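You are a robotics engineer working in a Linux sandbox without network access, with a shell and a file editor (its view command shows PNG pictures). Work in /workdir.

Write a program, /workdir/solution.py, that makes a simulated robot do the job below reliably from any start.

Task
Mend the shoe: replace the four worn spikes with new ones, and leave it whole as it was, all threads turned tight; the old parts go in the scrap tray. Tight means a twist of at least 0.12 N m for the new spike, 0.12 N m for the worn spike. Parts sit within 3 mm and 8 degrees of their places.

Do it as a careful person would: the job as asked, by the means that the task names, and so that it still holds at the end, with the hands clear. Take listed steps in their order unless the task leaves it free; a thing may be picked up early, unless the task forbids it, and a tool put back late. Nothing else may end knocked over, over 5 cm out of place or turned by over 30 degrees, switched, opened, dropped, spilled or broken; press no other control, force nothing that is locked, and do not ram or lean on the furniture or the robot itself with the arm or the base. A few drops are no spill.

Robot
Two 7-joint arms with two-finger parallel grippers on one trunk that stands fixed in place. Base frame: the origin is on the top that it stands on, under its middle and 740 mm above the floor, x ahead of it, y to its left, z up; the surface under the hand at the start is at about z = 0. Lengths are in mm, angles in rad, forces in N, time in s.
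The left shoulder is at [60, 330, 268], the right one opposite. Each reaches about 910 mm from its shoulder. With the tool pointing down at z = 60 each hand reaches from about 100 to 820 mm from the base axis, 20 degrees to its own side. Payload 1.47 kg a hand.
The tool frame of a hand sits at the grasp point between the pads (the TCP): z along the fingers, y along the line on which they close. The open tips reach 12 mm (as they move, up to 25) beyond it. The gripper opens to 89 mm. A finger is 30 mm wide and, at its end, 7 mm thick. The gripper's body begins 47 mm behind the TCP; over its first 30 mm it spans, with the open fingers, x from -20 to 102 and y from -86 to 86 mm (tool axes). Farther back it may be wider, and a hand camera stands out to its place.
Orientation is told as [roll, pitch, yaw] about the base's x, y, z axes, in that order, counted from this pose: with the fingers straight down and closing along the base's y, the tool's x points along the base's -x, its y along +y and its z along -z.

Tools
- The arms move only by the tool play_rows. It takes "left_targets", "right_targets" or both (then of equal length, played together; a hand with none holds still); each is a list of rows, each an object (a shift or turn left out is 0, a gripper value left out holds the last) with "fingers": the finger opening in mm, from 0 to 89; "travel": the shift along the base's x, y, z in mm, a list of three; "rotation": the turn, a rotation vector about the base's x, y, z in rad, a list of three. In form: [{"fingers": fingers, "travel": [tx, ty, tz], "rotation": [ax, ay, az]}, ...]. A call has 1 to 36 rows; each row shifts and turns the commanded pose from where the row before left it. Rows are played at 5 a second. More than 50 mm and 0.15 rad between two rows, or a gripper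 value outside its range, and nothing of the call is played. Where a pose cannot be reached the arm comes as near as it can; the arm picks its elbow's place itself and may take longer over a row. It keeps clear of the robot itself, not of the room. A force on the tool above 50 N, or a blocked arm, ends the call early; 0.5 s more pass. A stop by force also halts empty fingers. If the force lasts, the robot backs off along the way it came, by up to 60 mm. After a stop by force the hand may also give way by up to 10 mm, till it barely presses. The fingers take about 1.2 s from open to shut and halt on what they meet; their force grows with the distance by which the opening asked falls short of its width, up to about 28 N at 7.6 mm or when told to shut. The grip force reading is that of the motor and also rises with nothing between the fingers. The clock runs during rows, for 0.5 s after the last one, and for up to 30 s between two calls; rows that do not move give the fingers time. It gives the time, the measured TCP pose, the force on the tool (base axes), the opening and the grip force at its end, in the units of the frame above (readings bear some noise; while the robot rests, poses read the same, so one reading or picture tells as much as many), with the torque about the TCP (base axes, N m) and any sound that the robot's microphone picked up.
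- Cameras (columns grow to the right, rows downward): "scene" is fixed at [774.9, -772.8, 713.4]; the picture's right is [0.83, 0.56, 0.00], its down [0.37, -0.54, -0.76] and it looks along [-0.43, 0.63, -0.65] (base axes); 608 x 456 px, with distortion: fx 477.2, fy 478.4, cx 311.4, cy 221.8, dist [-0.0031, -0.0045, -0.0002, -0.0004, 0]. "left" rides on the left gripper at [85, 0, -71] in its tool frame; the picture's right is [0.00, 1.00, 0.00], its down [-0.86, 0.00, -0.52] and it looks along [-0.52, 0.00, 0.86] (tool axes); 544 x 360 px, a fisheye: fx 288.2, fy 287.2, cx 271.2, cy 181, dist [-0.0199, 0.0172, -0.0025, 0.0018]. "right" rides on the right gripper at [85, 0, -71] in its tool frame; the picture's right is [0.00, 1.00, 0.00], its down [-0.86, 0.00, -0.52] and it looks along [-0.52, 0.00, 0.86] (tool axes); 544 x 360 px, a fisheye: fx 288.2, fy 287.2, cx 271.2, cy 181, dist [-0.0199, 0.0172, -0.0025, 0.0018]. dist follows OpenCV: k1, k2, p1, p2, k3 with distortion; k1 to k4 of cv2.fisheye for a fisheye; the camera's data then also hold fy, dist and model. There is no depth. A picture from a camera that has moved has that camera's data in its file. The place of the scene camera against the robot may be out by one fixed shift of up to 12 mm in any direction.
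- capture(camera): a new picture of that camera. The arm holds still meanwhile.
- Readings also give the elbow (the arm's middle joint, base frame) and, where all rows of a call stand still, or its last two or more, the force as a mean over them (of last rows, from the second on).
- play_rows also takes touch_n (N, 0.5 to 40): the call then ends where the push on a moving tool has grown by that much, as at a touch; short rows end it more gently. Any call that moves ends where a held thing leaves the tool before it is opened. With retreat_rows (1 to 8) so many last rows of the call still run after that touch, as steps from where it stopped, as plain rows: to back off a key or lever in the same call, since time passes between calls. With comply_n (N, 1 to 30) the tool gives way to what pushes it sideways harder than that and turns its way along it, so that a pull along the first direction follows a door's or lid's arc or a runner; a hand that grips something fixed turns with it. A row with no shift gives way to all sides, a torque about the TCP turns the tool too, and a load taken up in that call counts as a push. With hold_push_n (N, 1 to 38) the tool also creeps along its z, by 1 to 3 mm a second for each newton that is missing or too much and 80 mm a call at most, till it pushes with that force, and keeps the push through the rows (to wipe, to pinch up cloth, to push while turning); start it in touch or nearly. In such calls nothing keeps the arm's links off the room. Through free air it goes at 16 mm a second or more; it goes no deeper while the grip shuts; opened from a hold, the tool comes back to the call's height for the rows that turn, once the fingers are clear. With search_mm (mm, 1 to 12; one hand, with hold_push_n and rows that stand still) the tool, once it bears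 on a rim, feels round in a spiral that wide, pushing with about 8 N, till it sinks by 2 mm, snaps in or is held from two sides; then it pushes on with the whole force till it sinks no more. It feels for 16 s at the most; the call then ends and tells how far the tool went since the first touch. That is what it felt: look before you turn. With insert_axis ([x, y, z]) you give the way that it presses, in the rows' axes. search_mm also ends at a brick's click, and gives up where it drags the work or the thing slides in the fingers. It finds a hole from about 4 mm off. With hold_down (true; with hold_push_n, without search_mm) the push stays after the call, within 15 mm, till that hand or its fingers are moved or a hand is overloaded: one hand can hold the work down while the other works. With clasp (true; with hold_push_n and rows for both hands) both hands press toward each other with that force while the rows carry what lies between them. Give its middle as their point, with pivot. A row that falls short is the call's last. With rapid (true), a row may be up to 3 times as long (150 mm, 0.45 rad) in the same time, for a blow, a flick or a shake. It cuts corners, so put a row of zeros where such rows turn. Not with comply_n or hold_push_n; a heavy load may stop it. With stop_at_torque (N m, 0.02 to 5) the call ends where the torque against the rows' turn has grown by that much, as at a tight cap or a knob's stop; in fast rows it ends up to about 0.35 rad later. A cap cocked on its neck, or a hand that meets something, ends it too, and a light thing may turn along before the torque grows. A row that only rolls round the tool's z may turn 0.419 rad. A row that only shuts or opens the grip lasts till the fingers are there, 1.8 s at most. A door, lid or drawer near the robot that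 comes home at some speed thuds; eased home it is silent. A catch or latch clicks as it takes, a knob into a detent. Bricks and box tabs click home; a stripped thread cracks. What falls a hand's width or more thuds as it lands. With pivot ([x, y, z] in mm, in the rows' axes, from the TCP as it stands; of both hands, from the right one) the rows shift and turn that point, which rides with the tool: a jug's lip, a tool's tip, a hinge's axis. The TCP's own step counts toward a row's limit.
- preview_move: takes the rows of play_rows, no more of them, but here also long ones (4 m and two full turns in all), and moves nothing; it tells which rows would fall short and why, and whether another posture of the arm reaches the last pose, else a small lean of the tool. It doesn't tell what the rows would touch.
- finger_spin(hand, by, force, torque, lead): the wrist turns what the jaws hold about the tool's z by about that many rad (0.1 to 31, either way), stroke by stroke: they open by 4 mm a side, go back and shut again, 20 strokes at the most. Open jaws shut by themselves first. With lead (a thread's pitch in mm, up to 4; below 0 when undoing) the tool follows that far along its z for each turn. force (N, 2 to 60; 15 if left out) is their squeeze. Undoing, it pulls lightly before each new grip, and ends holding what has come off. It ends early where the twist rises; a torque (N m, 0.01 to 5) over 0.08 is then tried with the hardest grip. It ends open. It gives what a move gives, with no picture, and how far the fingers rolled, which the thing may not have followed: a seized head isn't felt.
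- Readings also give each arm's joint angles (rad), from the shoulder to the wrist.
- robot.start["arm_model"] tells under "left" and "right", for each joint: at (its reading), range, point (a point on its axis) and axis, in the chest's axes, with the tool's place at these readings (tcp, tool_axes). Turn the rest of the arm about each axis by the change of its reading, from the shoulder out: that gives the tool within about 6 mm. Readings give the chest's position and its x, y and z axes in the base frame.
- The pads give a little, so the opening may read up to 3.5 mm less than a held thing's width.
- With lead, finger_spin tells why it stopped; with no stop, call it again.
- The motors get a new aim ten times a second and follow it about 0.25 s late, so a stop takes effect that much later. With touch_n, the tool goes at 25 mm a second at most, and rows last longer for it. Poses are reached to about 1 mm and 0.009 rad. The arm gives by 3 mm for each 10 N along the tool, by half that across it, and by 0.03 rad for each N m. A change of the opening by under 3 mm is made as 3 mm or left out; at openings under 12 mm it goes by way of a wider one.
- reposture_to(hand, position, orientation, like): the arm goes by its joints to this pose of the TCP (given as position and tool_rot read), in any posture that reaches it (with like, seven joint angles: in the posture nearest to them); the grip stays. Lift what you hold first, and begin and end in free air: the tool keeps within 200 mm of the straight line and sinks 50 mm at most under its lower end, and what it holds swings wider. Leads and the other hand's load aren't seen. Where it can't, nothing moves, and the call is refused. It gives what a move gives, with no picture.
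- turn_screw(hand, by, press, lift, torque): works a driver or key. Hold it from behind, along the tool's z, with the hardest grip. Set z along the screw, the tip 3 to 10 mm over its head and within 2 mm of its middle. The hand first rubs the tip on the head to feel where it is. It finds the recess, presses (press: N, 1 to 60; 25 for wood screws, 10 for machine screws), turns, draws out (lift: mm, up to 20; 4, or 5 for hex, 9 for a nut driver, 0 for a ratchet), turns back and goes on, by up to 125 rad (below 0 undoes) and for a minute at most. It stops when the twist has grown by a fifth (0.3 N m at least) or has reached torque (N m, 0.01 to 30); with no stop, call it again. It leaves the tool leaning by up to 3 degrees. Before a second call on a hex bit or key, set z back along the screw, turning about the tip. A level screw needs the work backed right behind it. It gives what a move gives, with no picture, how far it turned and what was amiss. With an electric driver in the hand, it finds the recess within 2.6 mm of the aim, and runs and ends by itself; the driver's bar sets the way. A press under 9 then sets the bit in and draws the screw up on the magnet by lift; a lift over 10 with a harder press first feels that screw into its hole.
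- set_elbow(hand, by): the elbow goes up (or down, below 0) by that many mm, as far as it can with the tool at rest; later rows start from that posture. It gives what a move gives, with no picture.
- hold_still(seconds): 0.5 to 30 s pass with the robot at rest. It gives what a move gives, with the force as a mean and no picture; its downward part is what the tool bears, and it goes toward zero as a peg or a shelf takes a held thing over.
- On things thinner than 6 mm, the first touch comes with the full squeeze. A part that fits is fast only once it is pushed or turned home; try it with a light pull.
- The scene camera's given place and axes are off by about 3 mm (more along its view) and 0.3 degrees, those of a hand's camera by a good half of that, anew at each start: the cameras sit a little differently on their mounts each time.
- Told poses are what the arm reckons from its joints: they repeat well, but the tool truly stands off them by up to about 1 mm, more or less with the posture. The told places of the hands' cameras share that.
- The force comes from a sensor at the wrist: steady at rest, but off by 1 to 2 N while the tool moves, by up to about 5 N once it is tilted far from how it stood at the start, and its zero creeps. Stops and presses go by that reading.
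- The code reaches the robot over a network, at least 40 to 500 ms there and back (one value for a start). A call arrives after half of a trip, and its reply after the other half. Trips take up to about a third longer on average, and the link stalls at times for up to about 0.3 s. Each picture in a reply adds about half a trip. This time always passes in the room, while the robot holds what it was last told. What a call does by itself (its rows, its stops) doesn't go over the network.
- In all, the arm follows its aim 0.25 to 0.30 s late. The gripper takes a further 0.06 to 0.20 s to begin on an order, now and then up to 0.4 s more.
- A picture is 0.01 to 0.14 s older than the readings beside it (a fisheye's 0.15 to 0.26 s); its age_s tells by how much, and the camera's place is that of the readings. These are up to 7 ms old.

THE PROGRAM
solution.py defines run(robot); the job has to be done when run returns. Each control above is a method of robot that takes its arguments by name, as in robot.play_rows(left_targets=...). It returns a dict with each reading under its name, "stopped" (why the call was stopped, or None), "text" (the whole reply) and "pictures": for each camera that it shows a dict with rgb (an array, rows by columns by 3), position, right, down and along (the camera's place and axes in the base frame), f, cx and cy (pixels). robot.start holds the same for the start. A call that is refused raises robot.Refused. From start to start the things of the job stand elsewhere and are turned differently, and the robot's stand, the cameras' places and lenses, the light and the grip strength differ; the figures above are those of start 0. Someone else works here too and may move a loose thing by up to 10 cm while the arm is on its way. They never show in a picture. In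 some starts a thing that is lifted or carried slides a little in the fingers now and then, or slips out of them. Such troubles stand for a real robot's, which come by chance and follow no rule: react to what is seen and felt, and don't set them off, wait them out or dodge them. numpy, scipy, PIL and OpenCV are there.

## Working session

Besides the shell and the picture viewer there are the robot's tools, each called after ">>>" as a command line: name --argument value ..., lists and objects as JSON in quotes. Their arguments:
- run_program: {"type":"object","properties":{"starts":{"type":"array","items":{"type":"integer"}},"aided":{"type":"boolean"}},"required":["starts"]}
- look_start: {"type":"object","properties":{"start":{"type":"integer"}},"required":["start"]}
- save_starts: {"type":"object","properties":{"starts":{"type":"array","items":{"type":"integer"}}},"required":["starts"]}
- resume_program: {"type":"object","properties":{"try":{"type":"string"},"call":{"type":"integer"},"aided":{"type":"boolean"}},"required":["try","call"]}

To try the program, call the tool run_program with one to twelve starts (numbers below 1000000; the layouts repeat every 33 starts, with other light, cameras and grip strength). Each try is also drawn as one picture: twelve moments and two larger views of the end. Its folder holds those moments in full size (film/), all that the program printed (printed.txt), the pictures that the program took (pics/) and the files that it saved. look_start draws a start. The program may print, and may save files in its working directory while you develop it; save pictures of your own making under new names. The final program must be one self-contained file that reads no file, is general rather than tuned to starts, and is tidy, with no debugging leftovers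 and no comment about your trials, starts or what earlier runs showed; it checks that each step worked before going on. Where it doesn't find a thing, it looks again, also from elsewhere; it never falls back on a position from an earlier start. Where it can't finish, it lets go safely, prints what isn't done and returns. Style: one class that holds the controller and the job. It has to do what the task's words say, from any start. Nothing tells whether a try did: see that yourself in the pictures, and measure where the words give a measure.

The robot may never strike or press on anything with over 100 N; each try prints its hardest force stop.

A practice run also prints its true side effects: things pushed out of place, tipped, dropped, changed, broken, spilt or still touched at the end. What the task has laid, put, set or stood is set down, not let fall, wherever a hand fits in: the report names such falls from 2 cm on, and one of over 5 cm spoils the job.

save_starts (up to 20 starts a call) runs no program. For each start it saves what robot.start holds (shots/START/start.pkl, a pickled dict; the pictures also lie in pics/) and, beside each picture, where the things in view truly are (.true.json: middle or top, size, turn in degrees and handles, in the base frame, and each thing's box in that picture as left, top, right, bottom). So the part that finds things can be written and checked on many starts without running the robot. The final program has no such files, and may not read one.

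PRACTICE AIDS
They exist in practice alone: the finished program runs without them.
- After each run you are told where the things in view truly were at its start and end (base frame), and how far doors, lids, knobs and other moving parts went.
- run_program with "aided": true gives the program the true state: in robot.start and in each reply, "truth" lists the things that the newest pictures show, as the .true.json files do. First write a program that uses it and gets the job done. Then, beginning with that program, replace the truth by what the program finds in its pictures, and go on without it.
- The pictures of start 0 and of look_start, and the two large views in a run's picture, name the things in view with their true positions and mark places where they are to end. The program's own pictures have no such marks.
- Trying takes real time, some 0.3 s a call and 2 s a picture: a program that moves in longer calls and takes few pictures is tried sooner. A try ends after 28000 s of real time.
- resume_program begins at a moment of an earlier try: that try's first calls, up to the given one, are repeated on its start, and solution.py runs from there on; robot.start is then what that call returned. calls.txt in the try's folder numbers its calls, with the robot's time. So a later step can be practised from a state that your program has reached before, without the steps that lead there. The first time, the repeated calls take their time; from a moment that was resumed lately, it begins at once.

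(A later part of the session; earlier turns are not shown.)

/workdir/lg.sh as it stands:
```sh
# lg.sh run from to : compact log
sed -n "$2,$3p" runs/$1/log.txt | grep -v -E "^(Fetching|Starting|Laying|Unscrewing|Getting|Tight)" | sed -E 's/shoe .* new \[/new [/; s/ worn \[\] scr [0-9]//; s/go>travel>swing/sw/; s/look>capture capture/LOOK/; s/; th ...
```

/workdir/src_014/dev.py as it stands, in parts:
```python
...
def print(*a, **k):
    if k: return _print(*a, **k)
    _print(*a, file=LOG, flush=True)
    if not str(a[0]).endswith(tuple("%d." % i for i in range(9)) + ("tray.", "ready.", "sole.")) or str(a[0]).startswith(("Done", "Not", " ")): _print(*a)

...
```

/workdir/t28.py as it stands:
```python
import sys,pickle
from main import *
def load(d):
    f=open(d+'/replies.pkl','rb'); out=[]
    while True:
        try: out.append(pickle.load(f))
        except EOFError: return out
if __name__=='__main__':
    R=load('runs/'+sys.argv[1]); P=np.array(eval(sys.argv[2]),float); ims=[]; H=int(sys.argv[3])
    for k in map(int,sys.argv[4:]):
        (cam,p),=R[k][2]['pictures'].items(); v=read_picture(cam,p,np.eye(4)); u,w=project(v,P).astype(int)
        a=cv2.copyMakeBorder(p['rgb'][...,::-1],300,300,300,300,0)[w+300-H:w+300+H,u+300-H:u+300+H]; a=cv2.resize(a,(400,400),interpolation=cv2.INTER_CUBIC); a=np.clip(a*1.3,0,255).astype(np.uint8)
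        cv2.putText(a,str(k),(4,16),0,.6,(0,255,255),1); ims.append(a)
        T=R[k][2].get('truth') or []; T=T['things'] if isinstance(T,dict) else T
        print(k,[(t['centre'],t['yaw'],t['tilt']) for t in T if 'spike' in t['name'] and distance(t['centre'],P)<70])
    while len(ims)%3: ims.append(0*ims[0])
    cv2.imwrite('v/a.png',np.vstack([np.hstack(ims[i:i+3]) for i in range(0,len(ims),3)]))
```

View /workdir/v/a.png

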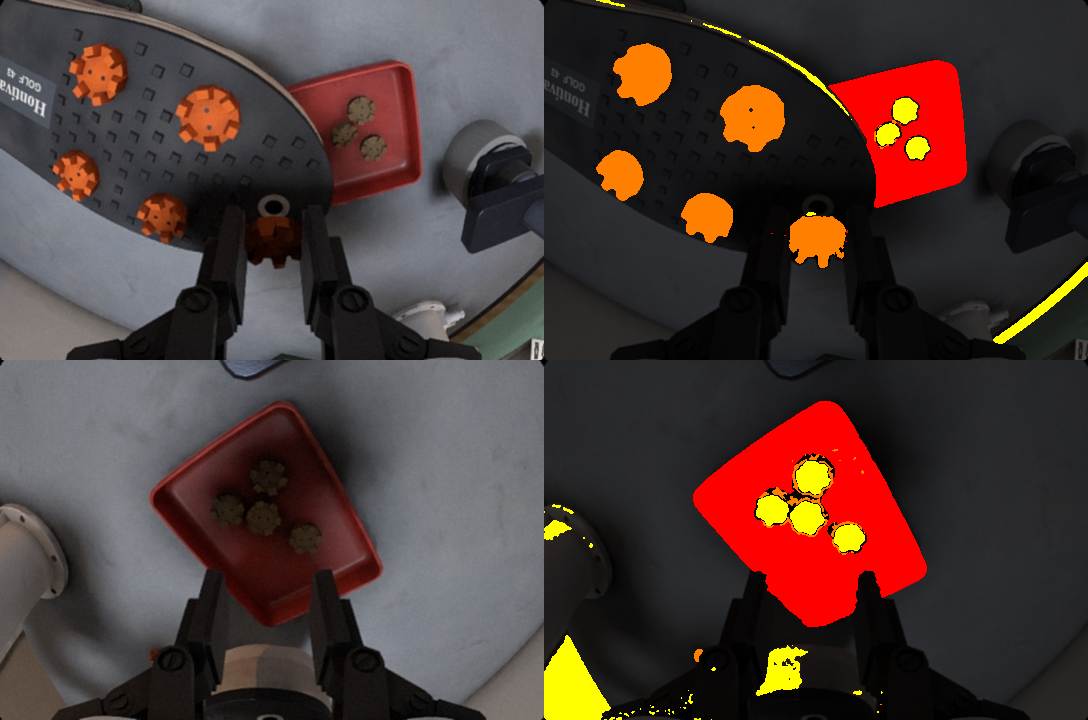

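```bash
cd /workdir; sed -i 's/go>travel>swing/travel><genexpr>>swing/' lg.sh; n=$(grep -n "in the way" runs/015_start25/log.txt | head -1 | cut -d: -f1); sed -n "$((n-5)),$((n))p" runs/015_start25/log.txt | cut -c1-290; grep -B2 "in the way" runs/015_start25/log.txt | grep feel | cut -c1-200; echo; grep -h -B1 "fell short" runs/015_start2[26]/log.txt | grep -v -E "That failed|While|^--" | sed -E 's/F \[.*w [0-9.]+//' | cut -c1-420; grep -c REFUSED runs/015*/log.txt
```

```text
226 scrap>look>capture capture right
   shoe [192.15  28.1 ] -89.95 nnnnnwnw 57 tray (array([212.41, 368.61]), -80) block [ 189.55 -105.24] new [[116.0, -194.0, 7.0], [218.0, -226.0, 7.0]] worn [] scr 2
227 scrap>put_down>move r 3x{'travel': [-3.61, 0.21, -15.09]}  t 460.7 p [235.0, 353.6, 46.7] r [0.005, -0.176, 3.138] F [-0.6, -0.2, -0.4] Tz 0.0 w 24.8  
228 scrap>put_down>feel_toward r 22x{'travel': [0.0, 0.01, -1.45]} {'touch_n': 3.0} t 462.3 p [236.2, 354.1, 45.9] r [0.005, -0.176, 3.138] F [-0.4, -0.1, 0.5] Tz 0.01 w 24.8  ["stopped in row 4 (right hand): the force on the tool changed by as much as was asked; the commanded pose now lie
229 scrap>put_down>feel_toward r 21x{'travel': [-0.05, -0.02, -1.48]} {'touch_n': 3.0} t 463.8 p [235.8, 354.1, 45.8] r [0.005, -0.176, 3.138] F [0.0, -0.3, 0.5] Tz 0.0 w 24.8  ["stopped in row 3 (right hand): the force on the tool changed by as much as was asked; the commanded pose now li
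  That failed: something is in the way of the spike.
228 scrap>put_down>feel_toward r 22x{'travel': [0.0, 0.01, -1.45]} {'touch_n': 3.0} t 462.3 p [236.2, 354.1, 45.9] r [0.005, -0.176, 3.138] F [-0.4, -0.1, 0.5] Tz 0.01 w 24.8  ["stopped in row 4 (righ
229 scrap>put_down>feel_toward r 21x{'travel': [-0.05, -0.02, -1.48]} {'touch_n': 3.0} t 463.8 p [235.8, 354.1, 45.8] r [0.005, -0.176, 3.138] F [0.0, -0.3, 0.5] Tz 0.0 w 24.8  ["stopped in row 3 (rig
236 scrap>put_down>feel_toward r 23x{'travel': [-0.01, -0.07, -1.49]} {'touch_n': 3.0} t 472.1 p [236.0, 354.8, 45.9] r [-0.004, -0.178, -3.135] F [0.0, -0.3, 0.7] Tz 0.01 w 24.8  ["stopped in row 5 (
237 scrap>put_down>feel_toward r 21x{'travel': [-0.04, -0.05, -1.48]} {'touch_n': 3.0} t 473.7 p [236.1, 355.0, 45.5] r [-0.004, -0.178, -3.135] F [-0.5, 0.2, 1.0] Tz -0.01 w 24.8  ["stopped in row 4 
244 scrap>put_down>feel_toward r 22x{'travel': [-0.04, -0.0, -1.5]} {'touch_n': 3.0} t 482.5 p [235.9, 354.2, 43.8] r [0.0, -0.178, 3.14] F [-0.1, -0.2, 0.8] Tz 0.01 w 24.8  ["stopped in row 5 (right 
245 scrap>put_down>feel_toward r 20x{'travel': [-0.04, -0.02, -1.45]} {'touch_n': 3.0} t 484.0 p [235.3, 354.7, 43.9] r [0.0, -0.178, 3.14] F [-0.3, -0.2, 0.1] Tz 0.0 w 24.8  ["stopped in row 4 (right
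252 scrap>put_down>feel_toward r 22x{'travel': [-0.01, -0.01, -1.45]} {'touch_n': 3.0} t 493.0 p [235.9, 354.4, 43.7] r [0.0, -0.171, 3.142] F [-0.3, -0.6, 0.6] Tz -0.01 w 24.8  ["stopped in row 5 (ri
253 scrap>put_down>feel_toward r 20x{'travel': [-0.04, -0.03, -1.45]} {'touch_n': 3.0} t 494.5 p [235.5, 354.7, 43.6] r [-0.002, -0.171, 3.142] F [-0.5, -0.4, 0.5] Tz -0.01 w 24.8  ["stopped in row 4 

557 back_off>withdraw l 3x{'travel': [-5.65, -5.4, 10.8]}  t 1052.0 p [21.7, -162.3, 152.5] r [-0.607, 0.164, 2.564] : the arm would meet the other arm; short by 13.0 mm and 0.0 rad)']
559 back_off>withdraw l 3x{'travel': [-5.65, -5.4, 10.8]}  t 1053.8 p [21.6, -162.2, 152.5] r [-0.607, 0.164, 2.564] : the arm would meet the other arm; short by 13.0 mm and 0.0 rad)']
561 back_off>withdraw l 3x{'travel': [-5.65, -5.4, 10.8]}  t 1070.9 p [21.6, -162.3, 152.5] r [-0.607, 0.164, 2.564] : the arm would meet the other arm; short by 13.0 mm and 0.0 rad)']
563 back_off>withdraw l 3x{'travel': [-5.65, -5.4, 10.8]}  t 1072.7 p [21.6, -162.3, 152.5] r [-0.607, 0.164, 2.564] : the arm would meet the other arm; short by 13.0 mm and 0.0 rad)']
431 fetch>drag_out>release r 1x{'fingers': 36.0}  t 812.1 p [94.3, -196.4, 63.4] r [-0.463, 0.971, 2.374]   
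449 fetch>drag_out>release r 1x{'fingers': 36.0}  t 856.6 p [85.3, -194.8, 69.6] r [-0.458, 0.972, 2.372]   
473 fetch>drag_out>release r 1x{'fingers': 36.0}  t 901.6 p [91.8, -196.3, 65.3] r [-0.461, 0.964, 2.37]   
runs/015_start13/log.txt:0
runs/015_start22/log.txt:1
runs/015_start25/log.txt:4
runs/015_start26/log.txt:0
runs/015_start7/log.txt:2
```

```bash
cd /workdir; n=$(grep -n "drag_out>release" runs/015_start7/log.txt | head -1 | cut -d: -f1); grep -n -E "locate|inside|==|shut" runs/015_start7/log.txt | awk -F: -v n=$n '$1>n' | grep -v grip_at | cut -c1-200 | tail -22; OMP_NUM_THREADS=1 python t22.py runs/015_start* | cut -c1-250
```

```text
364:272 fetch>pick_up>shut l 1x{'fingers': 0}  t 495.2 p [334.2, -53.5, 30.4] r [0.002, 0.005, 2.356] F [0.1, 0.0, 0.1] Tz 0.0 w 24.8  
368:   inside [-0.64  0.   23.05] axis [-0.07  0.08 -0.99] truth [335.0, -53.0, 47.0] tilt 0 err [-2.01  0.54  0.55]
369:== starting a new spike in socket 6
375:   inside [-0.64  0.   23.05] axis [-0.07  0.08 -0.99] truth [335.0, -275.0, 159.0] tilt 0 err [-0.58  1.75  0.75]
404:== unscrewing the worn spike in socket 8
432:== laying worn spike 4 in the tray
446:== fetching a new spike for socket 8
454:   locate 1 [231.67 -64.87  12.66] tilt 88 misfit 0.096 floor 0.0 truth [231.0, -65.0, 12.0] tilt 90 err [0.67 0.13 0.66]
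458:   locate 2 [231.57 -65.52  12.66] tilt 89 misfit 0.105 floor 0.0 truth [231.0, -65.0, 12.0] tilt 90 err [ 0.57 -0.52  0.66]
463:   locate 3 [231.58 -65.28  12.66] tilt 90 misfit 0.094 floor 0.0 truth [231.0, -65.0, 12.0] tilt 90 err [ 0.58 -0.28  0.66]
467:353 fetch>pick_up>shut r 1x{'fingers': 0}  t 640.3 p [228.6, -61.8, 33.5] r [0.0, 0.49, 2.44] F [0.3, 0.2, 0.4] Tz -0.01 w 24.4  
471:   inside [-5.82  0.   20.51] axis [0.88 0.01 0.47] truth [211.0, -46.0, 65.0] tilt 90 err [-0.55 -0.32  1.36]
472:== starting a new spike in socket 8
482:== fetching a new spike for socket 8
487:   locate 1 [322.71 -42.08   7.81] tilt 25 misfit 0.051 floor 0.0 truth [322.0, -41.0, 8.0] tilt 25 err [ 0.71 -1.08 -0.19]
491:   locate 2 [321.87 -41.41   7.75] tilt 20 misfit 0.064 floor 0.0 truth [322.0, -41.0, 8.0] tilt 25 err [-0.13 -0.41 -0.25]
496:   locate 3 [321.05 -41.29   7.76] tilt 19 misfit 0.065 floor 0.0 truth [322.0, -41.0, 8.0] tilt 25 err [-0.95 -0.29 -0.24]
499:373 fetch>pick_up>shut r 1x{'fingers': 0}  t 674.2 p [318.6, -38.7, 29.2] r [0.0, -0.174, -0.749] F [0.1, 0.0, 0.4] Tz 0.01 w 25.5  
503:   inside [ 0.21  0.   21.73] axis [ 0.16 -0.04 -0.99] truth [314.0, -34.0, 68.0] tilt 26 err [-0.77  0.04 -0.44]
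504:== starting a new spike in socket 8
513:   inside [ 0.21  0.   21.73] axis [ 0.16 -0.04 -0.99] truth [347.0, -327.0, 160.0] tilt 16 err [-0.23  0.2  -0.13]
544:== checking the sole
reposture_to mast ['15_start7 364: 17 L4 r42', '5_start25 412: 38 L7 r3', '15_start7 358: 40 L4 r42', '5_start26 563: 40 L7 r17', '5_start26 562: 40 L7 r17', '5_start26 534: 42 L7 r21']
reposture_to stand ['5_start22 461: 26 L7 r3', '5_start22 460: 26 L7 r3', '5_start26 427: 26 L7 r3', '5_start13 146: 28 L7 r17', '5_start22 537: 28 L7 r3', '5_start13 154: 30 L7 r17']
reposture_to other ['5_start22 492: 12 L5 r42', '5_start22 537: 12 L5 r42', '5_start22 429: 12 L5 r42', '5_start22 471: 13 L5 r42', '5_start22 407: 14 L5 r42', '5_start22 450: 14 L5 r42']
reposture_to own ['5_start26 576: 35 L7 r3', '5_start26 577: 35 L7 r3', '5_start26 402: 40 L7 r17', '5_start26 303: 41 L7 r17', '5_start26 440: 42 L7 r17', '5_start26 441: 42 L7 r17']
play_rows mast ['15_start7 363: 17 L4 r42', '5_start22 554: 25 L4 r42', '5_start22 555: 25 L4 r42', '5_start22 556: 25 L4 r42', '5_start22 557: 26 L4 r42!', '5_start22 558: 26 L4 r42']
play_rows stand ['5_start13 150: 13 L7 r20', '5_start13 151: 13 L7 r20', '5_start22 231: 15 L7 r20', '5_start22 486: 16 L7 r20', '5_start22 232: 16 L7 r20', '5_start22 487: 16 L7 r20']
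play_rows other ['5_start22 491: 12 L5 r42', '5_start22 490: 12 L5 r42', '5_start22 536: 12 L5 r42', '5_start22 428: 12 L5 r42', '5_start22 535: 13 L5 r42', '5_start22 470: 13 L5 r42']
play_rows own ['5_start26 407: 15 L7 r17', '5_start26 308: 15 L7 r17', '5_start26 406: 15 L7 r17', '5_start26 306: 15 L7 r17', '5_start26 175: 15 L7 r17', '5_start26 405: 15 L7 r17']
refused mast ['5_start22 144: 48 L6 r46', '5_start25 7: 80 L6 r46', '15_start7 416: 91 L7 r3', '5_start25 6: 121 L6 r46', '5_start25 138: 129 L3 r47', '5_start25 139: 181 L2 r52']
refused stand ['5_start22 144: 68 L2 r52', '5_start25 6: 68 L2 r52', '5_start25 7: 68 L2 r52', '5_start25 138: 68 L2 r52', '5_start25 139: 68 L2 r52', '15_start7 376: 68 L2 r52']
refused other ['5_start25 138: 64 L7 r20', '15_start7 376: 212 L6 r46', '15_start7 416: 213 L7 r21', '5_start25 139: 222 L7 r17', '5_start22 144: 263 L6 r46', '5_start25 7: 418 L7 r17']
refused own ['15_start7 416: 174 L7 r3', '5_start22 144: 224 L7 r21', '15_start7 376: 263 L7 r17', '5_start25 6: 410 L7 r21', '5_start25 7: 427 L7 r21', '5_start25 138: 470 L5 r42']
```

```bash
cd /workdir; cat > t29.py <<'EOF'
from t28 import *
import re
for d in sys.argv[1:]:
    for k,r in enumerate(load('runs/'+d)[1:],1):
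        if r[0]=='play_rows' and ('reach' in r[2]['text'] or 'short' in r[2]['text']): print(d,k,[l[:330] for l in r[2]['text'].split('\n') if ('reach' in l or 'short' in l) and not l.startswith('truth')])
EOF
python t29.py 015_start22 015_start26 015_start25 015_start7 015_start13 | head; grep -o "tray (array.*), [-0-9]*)" runs/015_start25/log.txt | sed -E 's/\.[0-9]+//g' | uniq | tr '\n' ' ' | sed 's/tray (array//g' | cut -c1-900; echo; grep -E "put_down>release|tray None" runs/015_start25/log.txt | cut -c1-140; n=$(grep -n "^545 " runs/015_start22/log.txt | cut -d: -f1); sh lg.sh 015_start22 $n $((n+24)) 190
```

```text
015_start22 557 ['left hand out of reach, approached as far as the arm can: row 1 (row 1: the arm would meet the other arm; short by 13.0 mm and 0.0 rad)']
015_start22 559 ['left hand out of reach, approached as far as the arm can: row 1 (row 1: the arm would meet the other arm; short by 13.0 mm and 0.0 rad)']
015_start22 561 ['left hand out of reach, approached as far as the arm can: row 1 (row 1: the arm would meet the other arm; short by 13.0 mm and 0.0 rad)']
015_start22 563 ['left hand out of reach, approached as far as the arm can: row 1 (row 1: the arm would meet the other arm; short by 13.0 mm and 0.0 rad)']
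015_start26 429 ["right hand out of reach, approached as far as the arm can: row 3 (row 3: the arm would meet the robot's body; short by 7.0 mm and 0.0 rad)"]
015_start26 447 ["right hand out of reach, approached as far as the arm can: row 3 (row 3: the arm would meet the robot's body; short by 19.0 mm and 0.0 rad)"]
015_start26 471 ["right hand out of reach, approached as far as the arm can: row 3 (row 3: the arm would meet the robot's body; short by 9.0 mm and 0.0 rad)"]
([203, 362]), -80) ([211, 373 ]), -81) ([208, 366]), -80) ([210, 371]), -82) ([211, 370]), -80) ([212 , 368]), -80) ([212, 368]), -80) 

46 scrap>put_down>release r 1x{'fingers': 36.0}  t 113.4 p [210.2, 385.7, 34.6] r [0.0, 0.171, -1.042] F [0.1, -0.4, 0.2] Tz -0.01 w 35.5  
70 set_aside>put_down>release r 1x{'fingers': 36.0}  t 160.0 p [418.8, -65.6, 31.1] r [0.0, -0.52, -2.094] F [0.0, 0.4, -0.8] Tz 0.03 w 35.5
145 scrap>put_down>release r 1x{'fingers': 36.0}  t 295.5 p [234.9, 354.9, 34.7] r [0.001, 0.169, 0.0] F [-0.1, -0.3, -0.1] Tz -0.01 w 35.5 
263 scrap>put_down>release r 1x{'fingers': 36.0}  t 510.0 p [240.4, 335.9, 37.7] r [0.0, -0.173, 3.14] F [0.1, -0.4, 0.9] Tz 0.01 w 35.5  
282 set_aside>put_down>release r 1x{'fingers': 36.0}  t 543.3 p [380.0, -133.1, 30.4] r [0.0, 0.53, 2.096] F [-1.4, 0.6, -1.0] Tz 0.09 w 36.
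356 scrap>put_down>release r 1x{'fingers': 36.0}  t 680.4 p [193.2, 395.9, 40.9] r [0.002, -0.347, 2.094] F [-0.1, -0.9, 0.0] Tz -0.04 w 35.
545 sw l   t 1016.0 p [95.3, -93, 97] F [0.1, 0.3, -0.2] w 36.0 q [1.45, 0.394, 0.246, 1.944, -0.445, 1.34, 1.391] 
546 sw l   t 1017.0 p [95.8, -89.8, 85.1] F [-0.2, 0.1, 0] w 36.0 q [1.471, 0.422, 0.237, 1.951, -0.478, 1.337, 1.44] 
547 fetch>drag_out l 1x{'fingers': 0}  t 1018.5 p [95.7, -89.8, 85] F [0, 0.3, 0.1] w 0.0  
548 fetch>drag_out>move l 2x{'travel': [7.18, 6.96, -14.11]}  t 1019.5 p [110, -75.5, 56.7] F [-0.3, 0, 0.2] w 0.0  
549 fetch>drag_out>feel_toward l 20x{'travel': [0.62, 0.57, -1.17]} {'touch_n': 3.0} t 1023.6 p [118.2, -67.2, 39.7] F [-0.2, 0.1, 0.4] w 0.0  ["STOP 17 touch
550 fetch>drag_out>feel_toward l 6x{'travel': [0.68, 0.51, -1.07]} {'touch_n': 3.0} t 1024.9 p [118.5, -67.3, 39.7] F [-0.2, 0.3, 0.7] w 0.0  ["STOP 3 touch
551 fetch>drag_out l 1x{'travel': [0, 0, -1.5]}  t 1025.8 p [118.3, -67.7, 39.5] F [-0.3, 1.2, 4.8] w 0.0  
552 fetch>drag_out>move l 19x{'travel': [-2.05, -2.05, 0]} {'touch_n': 15} t 1030.3 p [80.6, -105.3, 38] F [0.1, 0.5, 0.4] w 0.0  
553 fetch>drag_out>move l 2x{'travel': [-4.24, -4.05, 8.1]}  t 1031.4 p [72.1, -113.2, 54.7] F [-0.1, 0.1, 0] w 0.0  
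554 fetch>drag_out>withdraw l 6x{'travel': [-8.5, -8.06, 16.21]}  t 1033.3 p [20.9, -161.3, 151.3] F [-0.2, 0.4, 0.1] w 0.0  
555 fetch>drag_out>release l 1x{'fingers': 36.0}  t 1034.8 p [20.9, -161.4, 151.5] F [-0.2, 0.5, 0.1] w 36.0  
== fetching a new spike for socket 8
  That failed: there is no free way for the arm.
556 back_off>release l 1x{'fingers': 36.0}  t 1051.1 p [20.9, -161.4, 151.5] F [-0.1, 0.5, 0.2] w 36.0  
557 back_off>withdraw l 3x{'travel': [-5.65, -5.4, 10.8]}  t 1052.0 p [21.7, -162.3, 152.5] F [-0.1, 0.4, 0] w 36.0  ['left hand out of reach, approached as far as the arm can: row 1 (row 1:
  While backing off: the arm fell short.
558 back_off>release l 1x{'fingers': 36.0}  t 1052.9 p [21.6, -162.2, 152.4] F [-0.2, 0.4, 0.1] w 36.0  
559 back_off>withdraw l 3x{'travel': [-5.65, -5.4, 10.8]}  t 1053.8 p [21.6, -162.2, 152.5] F [-0.1, 0.4, -0.1] w 36.0  ['left hand out of reach, approached as far as the arm can: row 1 (row
  While backing off: the arm fell short.
== FAILED
== checking the sole
Checking the sole.
  That failed: there is no free way for the arm.
560 back_off>release l 1x{'fingers': 36.0}  t 1070.0 p [21.6, -162.3, 152.5] F [-0.1, 0.3, 0] w 36.0  
```

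```bash
cd /workdir && wc -l src/*.py && cat src/a_geometry.py
```

```text
  263 src/a_geometry.py
  267 src/b_vision.py
  367 src/c_class.py
  250 src/d_looking.py
   69 src/dev.py
  406 src/e_job.py
 1622 total
"""Replace the worn spikes of a shoe that stands sole up on a cobbler's last.

Lengths are in mm and angles in rad. A pose is a 4 x 4 matrix in the robot's base frame unless
its name says otherwise. A step that goes wrong raises RuntimeError; the job then backs off,
looks again and takes up whatever is left to do.
"""
import time
from collections import Counter
from functools import partial
from itertools import combinations, permutations, product
from types import SimpleNamespace as Record

import cv2
import numpy as np
from scipy.optimize import least_squares
from scipy.spatial.transform import Rotation

HANDS = ("left", "right")
UP = np.array([0.0, 0.0, 1.0])
FINGERS_DOWN = np.diag([-1.0, 1.0, -1.0, 1.0])

# The shoe, in its own frame: the origin is on the bench under the heel socket, x points to the heel.
SOCKETS = np.array([(0, 0), (-50, -25.9), (-50, 25), (-150, -31.1), (-150, 25.2), (-201.8, -34.9),
                    (-201.9, 24.2), (-247.9, -6.8)])
SOLE = 139.0            # height of the treads and of the sockets' mouths
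SEATED = 141.0          # height of the middle of a spike that is screwed home
# Solids are upright rounded boxes: x, y, angle, half length, half width, rounding, bottom, top.
SHOE = np.array([(x, y, 0, 0, 0, radius, bottom, SOLE) for x, y, radius, bottom in (
    (-238, -6, 32, 95), (-215, -6, 43, 82), (-185, -4, 51, 70), (-160, -3, 52, 58), (-130, -2, 48, 45),
    (-100, -1, 44, 28), (-70, -1, 42, 10), (-42, -1, 42, 10), (-15, -1, 42, 20))])
FOOT_PLATE = np.array([(-43, 0, 0, 45, 45, 8, 0, 10)])
BENCH = np.array([(-115, 62, 0, 715, 428, 0, -50, 0)])
KEEP_OUT = np.array([(0, 975, 0, 2000, 500, 0, 0, 2000), (1085, 0, 0, 500, 2000, 0, 0, 2000),
                     (-655, 435, 0, 185, 65, 10, 0, 90), (440, 400, 0, 0, 0, 90, 0, 80),
                     (-1450, 0, 0, 500, 2000, 0, 0, 200)])

# The loose things. A spike's frame sits in the middle of its disc, z points from stem to prongs.
TRAY_SIZE, TRAY_FLOOR = (160, 120, 30), 4.0
BLOCK_SIZE = (120, 110, 16)
SPIKE_RADIUS, STEM_END = 12.5, 7.0
PRONG_TOP = {"new": 7.5, "worn": 5.0}

# Turning and gripping.
PITCH = 3.0             # of the thread
STROKE = 2 * np.pi / 3  # one turn of the wrist; two prongs on, so that the pads meet the same faces
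SNUG, TIGHT = 0.10, 0.19  # N m; the job asks for 0.12
LEAST_TURN = 4.5        # a spike that gets tight sooner sits crooked in its thread
OPEN = 36.0             # finger opening round a spike
TIP = 25.0              # how far the fingertips reach beyond the TCP when they hold a spike
BITE = 2.5              # how far they reach beyond the middle of the disc
HOVER = 60.0
PITCHES = np.radians([0, 10, -10, 20, -20, 28, -28, 35, -35, 42, 50, 57])

# The robot: capsules (link, end, end, radius) of the right arm from its shoulder with all joints at
# zero, balls (x, y, z, radius, margin) of the hand in the tool frame, and the stand between the arms.
ARM_CAPSULES = (
    (0, (0, 0, -235), (0, 0, -120), 48), (0, (-45, 0, -240), (-80, 0, -240), 23),
    (1, (0, 0, -85), (0, 0, -20), 47), (1, (0, -10, 0), (0, 30, 0), 52),
    (2, (0, 75, 0), (0, 75, 105), 52), (2, (0, 38, 108), (0, 0, 110), 50), (2, (0, 0, 150), (0, 0, 200), 47),
    (3, (17, 0, 227), (40, 0, 262), 46), (3, (52, -15, 293), (52, 15, 293), 47),
    (4, (52, -65, 293), (-20, -65, 365), 47), (4, (-22, -32, 367), (-25, 0, 370), 45),
    (4, (-25, 0, 405), (-25, 0, 480), 42), (5, (-25, -18, 510), (-25, -55, 570), 42),
    (5, (-25, -55, 602), (-25, -55, 635), 42), (6, (-25, 0, 635), (-101, 0, 625), 46),
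    (6, (-101, 0, 657), (-101, 0, 720), 43))
FINGER_BALLS = np.array(
    [(x, side * 3.5, z, 3.5, 1) for side in (1, -1) for x in (-11.5, 0, 11.5) for z in (20.5, 12)]
    + [(x, side * 5, z, 9, 3) for side in (1, -1) for x in (-7, 7) for z in (0, -14)])
GRIPPER_BALLS = np.array(
    [(0, side * y, z, radius, 6) for side in (1, -1) for y, z, radius in (
        (35, -27, 17), (47, -40, 17), (62, -55, 17), (56, -80, 17), (32, -69, 25), (26, -98, 32), (52, -142, 13))]
    + [(-46, y, z, 20, 6) for y in (-8, 8) for z in (-87, -110)]
    + [(0, 0, -69, 25, 6), (0, 0, -122, 42, 6), (0, 0, -148, 42, 6), (88, 0, -78, 21, 6), (66, 0, -92, 11, 6),
       (48, 0, -103, 11, 6)])
LINK_MARGIN = 14.0
LEVERS = np.array([600, 600, 450, 450, 280, 280, 110])  # how far each joint moves the arm at most, per rad
STAND = np.array([(0, 0, 0, 0, 0, 46, 0, 72), (-24, 0, 0, 76, 15, 20, 68, 106)])
MAST = np.array([(-0.225 * (z - 95), 0, z, 21) for z in range(110, 900, 22)])
LENS = np.array([85.0, 0.0, -71.0])


# ---------------------------------------------------------------------------------------------- geometry

def pose_at(position=(0, 0, 0), turn=(0, 0, 0)):
    """The pose with this position and this rotation vector."""
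    pose = np.eye(4)
    pose[:3, :3] = Rotation.from_rotvec(turn).as_matrix()
    pose[:3, 3] = position
    return pose


def tool_pose(position, yaw, pitch=0.0, roll=0.0):
    """Fingers down, then leant about the closing line (positive lifts the camera) and across it."""
    return pose_at(position, yaw * UP) @ pose_at(turn=(roll, pitch, 0)) @ FINGERS_DOWN


def shifted(pose, shift):
    return pose_at(shift) @ pose


def backed(pose, distance):
    """The pose drawn back along its own z."""
    return pose @ pose_at(-distance * UP)


def rolled(pose, angle):
    """A tool that points down, turned anticlockwise as seen from above."""
    return pose @ pose_at(turn=-angle * UP)


def carry(pose, points):
    return np.asarray(points, float) @ pose[:3, :3].T + pose[:3, 3]


def unit(vectors):
    return vectors / np.linalg.norm(vectors, axis=-1, keepdims=True)


def distance(a, b):
    return np.linalg.norm(np.asarray(a) - b, axis=-1)


def wrapped(angle):
    return (angle + np.pi) % (2 * np.pi) - np.pi


def heading(pose):
    return np.arctan2(pose[1, 0], pose[0, 0])


def tilt(pose):
    return np.arccos(np.clip(pose[2, 2], -1, 1))


def difference(goal, pose):
    """Shift and rotation vector, in base axes, from poses to goals."""
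    turn = goal[..., :3, :3] @ np.swapaxes(pose[..., :3, :3], -1, -2)
    return goal[..., :3, 3] - pose[..., :3, 3], Rotation.from_matrix(turn).as_rotvec()


def placed(solids, pose):
    """Solids given in an upright frame, in the base frame."""
    solids = np.array(solids, float)
    solids[:, :2] = solids[:, :2] @ pose[:2, :2].T + pose[:2, 3]
    solids[:, 2] += heading(pose)
    return solids


def outline_distance(points, solid):
    """Signed distance of points from a solid's ground plan."""
    x, y, angle, length, width, rounding = map(float, solid[:6])
    cos, sin = float(np.cos(angle)), float(np.sin(angle))
    dx, dy = points[..., 0] - x, points[..., 1] - y
    u, v = np.abs(cos * dx + sin * dy) - length, np.abs(cos * dy - sin * dx) - width
    return np.sqrt(np.maximum(u, 0) ** 2 + np.maximum(v, 0) ** 2) + np.minimum(np.maximum(u, v), 0) - rounding


def solid_distance(points, solids):
    """Signed distance of points from the nearest solid; only meant for the first 120 mm."""
    flat = np.asarray(points, np.float32).reshape(-1, 3)
    nearest = np.full(len(flat), 120, np.float32)
    for top in set(solids[:, 7]):
        low = np.flatnonzero(flat[:, 2] < top + 120)
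        some, best = flat[low], nearest[low]
        for solid in solids[solids[:, 7] == top]:
            side = outline_distance(some, solid)
            end = np.maximum(float(solid[6]) - some[:, 2], some[:, 2] - float(top))
            outside = np.sqrt(np.maximum(side, 0) ** 2 + np.maximum(end, 0) ** 2)
            best = np.minimum(best, outside + np.minimum(np.maximum(side, end), 0))
        nearest[low] = best
    return nearest.reshape(np.shape(points)[:-1])


def ball_distance(points, balls):
    """Distance of points from the nearest of some balls (x, y, z, radius)."""
    flat, centres = np.asarray(points, np.float32).reshape(-1, 3), balls[:, :3].astype(np.float32)
    squared = (flat ** 2).sum(1)[:, None] + (centres ** 2).sum(1) - 2 * flat @ centres.T
    return (np.sqrt(np.maximum(squared, 0)) - balls[:, 3].astype(np.float32)).min(1).reshape(np.shape(points)[:-1])


# -------------------------------------------------------------------------------------------- kinematics

def hand_balls(opening):
    return np.concatenate([FINGER_BALLS + np.sign(FINGER_BALLS) * (0, opening / 2, 0, 0, 0), GRIPPER_BALLS])


def model_arm(start, hand):
    """The arm's joints as twists, and its body as balls that ride on its links."""
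    told = start["arm_model"][hand]
    chest = pose_at(start["chest position"])
    chest[:3, :3] = np.transpose(start["chest axes"])
    points, axes = carry(chest, told["point"]), unit(np.array(told["axis"]) @ chest[:3, :3].T)
    twists = np.zeros((7, 4, 4))
    twists[:, :3, :3] = np.cross(np.eye(3), axes[:, None])
    twists[:, :3, 3] = np.cross(points, axes)
    tool = pose_at(told["tcp"])
    tool[:3, :3] = np.transpose(told["tool_axes"])
    arm = Record(at=np.array(told["at"]), limits=np.transpose(told["range"]), points=points, axes=axes,
                 twists=twists, squares=twists @ twists, tool=chest @ tool, shoulder=points[0])
    from_zero = np.linalg.inv(link_poses(arm, np.zeros((1, 7)))[0])
    mirror = (1, -1 if hand == "left" else 1, 1)
    balls = [(link, *carry(from_zero[link], arm.shoulder + centre * mirror), radius, LINK_MARGIN)
             for link, a, b, radius in ARM_CAPSULES for centre in np.linspace(a, b, int(distance(a, b) / 40) + 2)]
    balls = np.array(balls + [(7, *carry(arm.tool, ball[:3]), *ball[3:]) for ball in hand_balls(OPEN)])
    arm.link, arm.radius, arm.margin = balls[:, 0].astype(int), balls[:, 4], balls[:, 5]
    arm.centres = np.c_[balls[:, 1:4], np.ones(len(balls))]
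    apart = arm.link[:, None] - arm.link
    arm.pairs = np.nonzero((apart >= 4) | (apart >= 2) & (arm.link[:, None] == 7) & (arm.radius[:, None] == 21))
    return arm


def link_poses(arm, joints):
    """How each of the eight links is displaced, for rows of joint angles."""
    angles = (joints - arm.at)[:, :, None, None]
    steps = np.eye(4) + np.sin(angles) * arm.twists + (1 - np.cos(angles)) * arm.squares
    links = np.empty((len(joints), 8, 4, 4))
    links[:, 0] = np.eye(4)
    for joint in range(7):
        links[:, joint + 1] = links[:, joint] @ steps[:, joint]
    return links


def tool_poses(arm, joints):
    return link_poses(arm, joints)[:, 7] @ arm.tool


def ball_centres(arm, joints):
    links = link_poses(arm, joints)
    return np.concatenate([links[:, link, :3] @ arm.centres[arm.link == link].T for link in range(8)], 2).swapaxes(1, 2)


def elbow_rise(arm, joints):
    """How well the elbow points upward from the line between shoulder and wrist: 1 at best, below 0 if it hangs."""
    links = link_poses(arm, joints)
    elbow, wrist = (links[:, joint, :3] @ np.append(arm.points[joint], 1) - arm.shoulder for joint in (3, 5))
    return unit(np.cross(np.cross(wrist, elbow), wrist))[:, 2]


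def reach(arm, joints, goals, steps):
    """Least joint motion toward the goals, as the robot itself follows rows; also tells which got there."""
    lever = 200.0
    for step in range(steps + 1):
        links = link_poses(arm, joints)
        tool = links[:, 7] @ arm.tool
        shift, turn = difference(goals, tool)
        error = np.c_[shift, lever * turn]
        if step == steps:
            return joints, np.linalg.norm(error, axis=1) < 1.5
        axes = np.einsum("njab,jb->nja", links[:, :7, :3, :3], arm.axes)
        points = np.einsum("njab,jb->nja", links[:, :7, :3, :3], arm.points) + links[:, :7, :3, 3]
        rates = np.concatenate([np.cross(axes, tool[:, None, :3, 3] - points), lever * axes], 2)
        change = (rates @ np.linalg.solve(rates.swapaxes(1, 2) @ rates + 25 * np.eye(6), error[..., None]))[..., 0]
        joints = joints + change / np.maximum(1, np.abs(change).max(1, keepdims=True) / 0.5)


def seed_postures(arm, goals, present):
    """First guesses for each goal: the present posture, and the elbow up or leaning to either side."""
    toward = goals[:, :3, 3] - 200 * goals[:, :3, 2] - arm.shoulder
    leans = ((0.7, -0.5, -0.6, -0.4), (1.4, -0.9, -1.1, -0.9), (1.5, 0.7, -1.9, 0.7), (2.2, -1.2, -1.3, -1.2))
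    shapes = [(0, 0, 0, 2, 0, 1.2, 0)] + [(side * base, lean, side * upper, 2.1, side * lower, 1.3, 0)
                                          for side in (1, -1) for base, lean, upper, lower in leans]
    seeds = np.repeat([shapes], len(goals), 0)
    seeds[:, :, 0] += np.sign(arm.axes[0, 2]) * np.arctan2(toward[:, 1], toward[:, 0])[:, None]
    return np.concatenate([np.broadcast_to(present, (len(goals), 1, 7)), seeds], 1)
```

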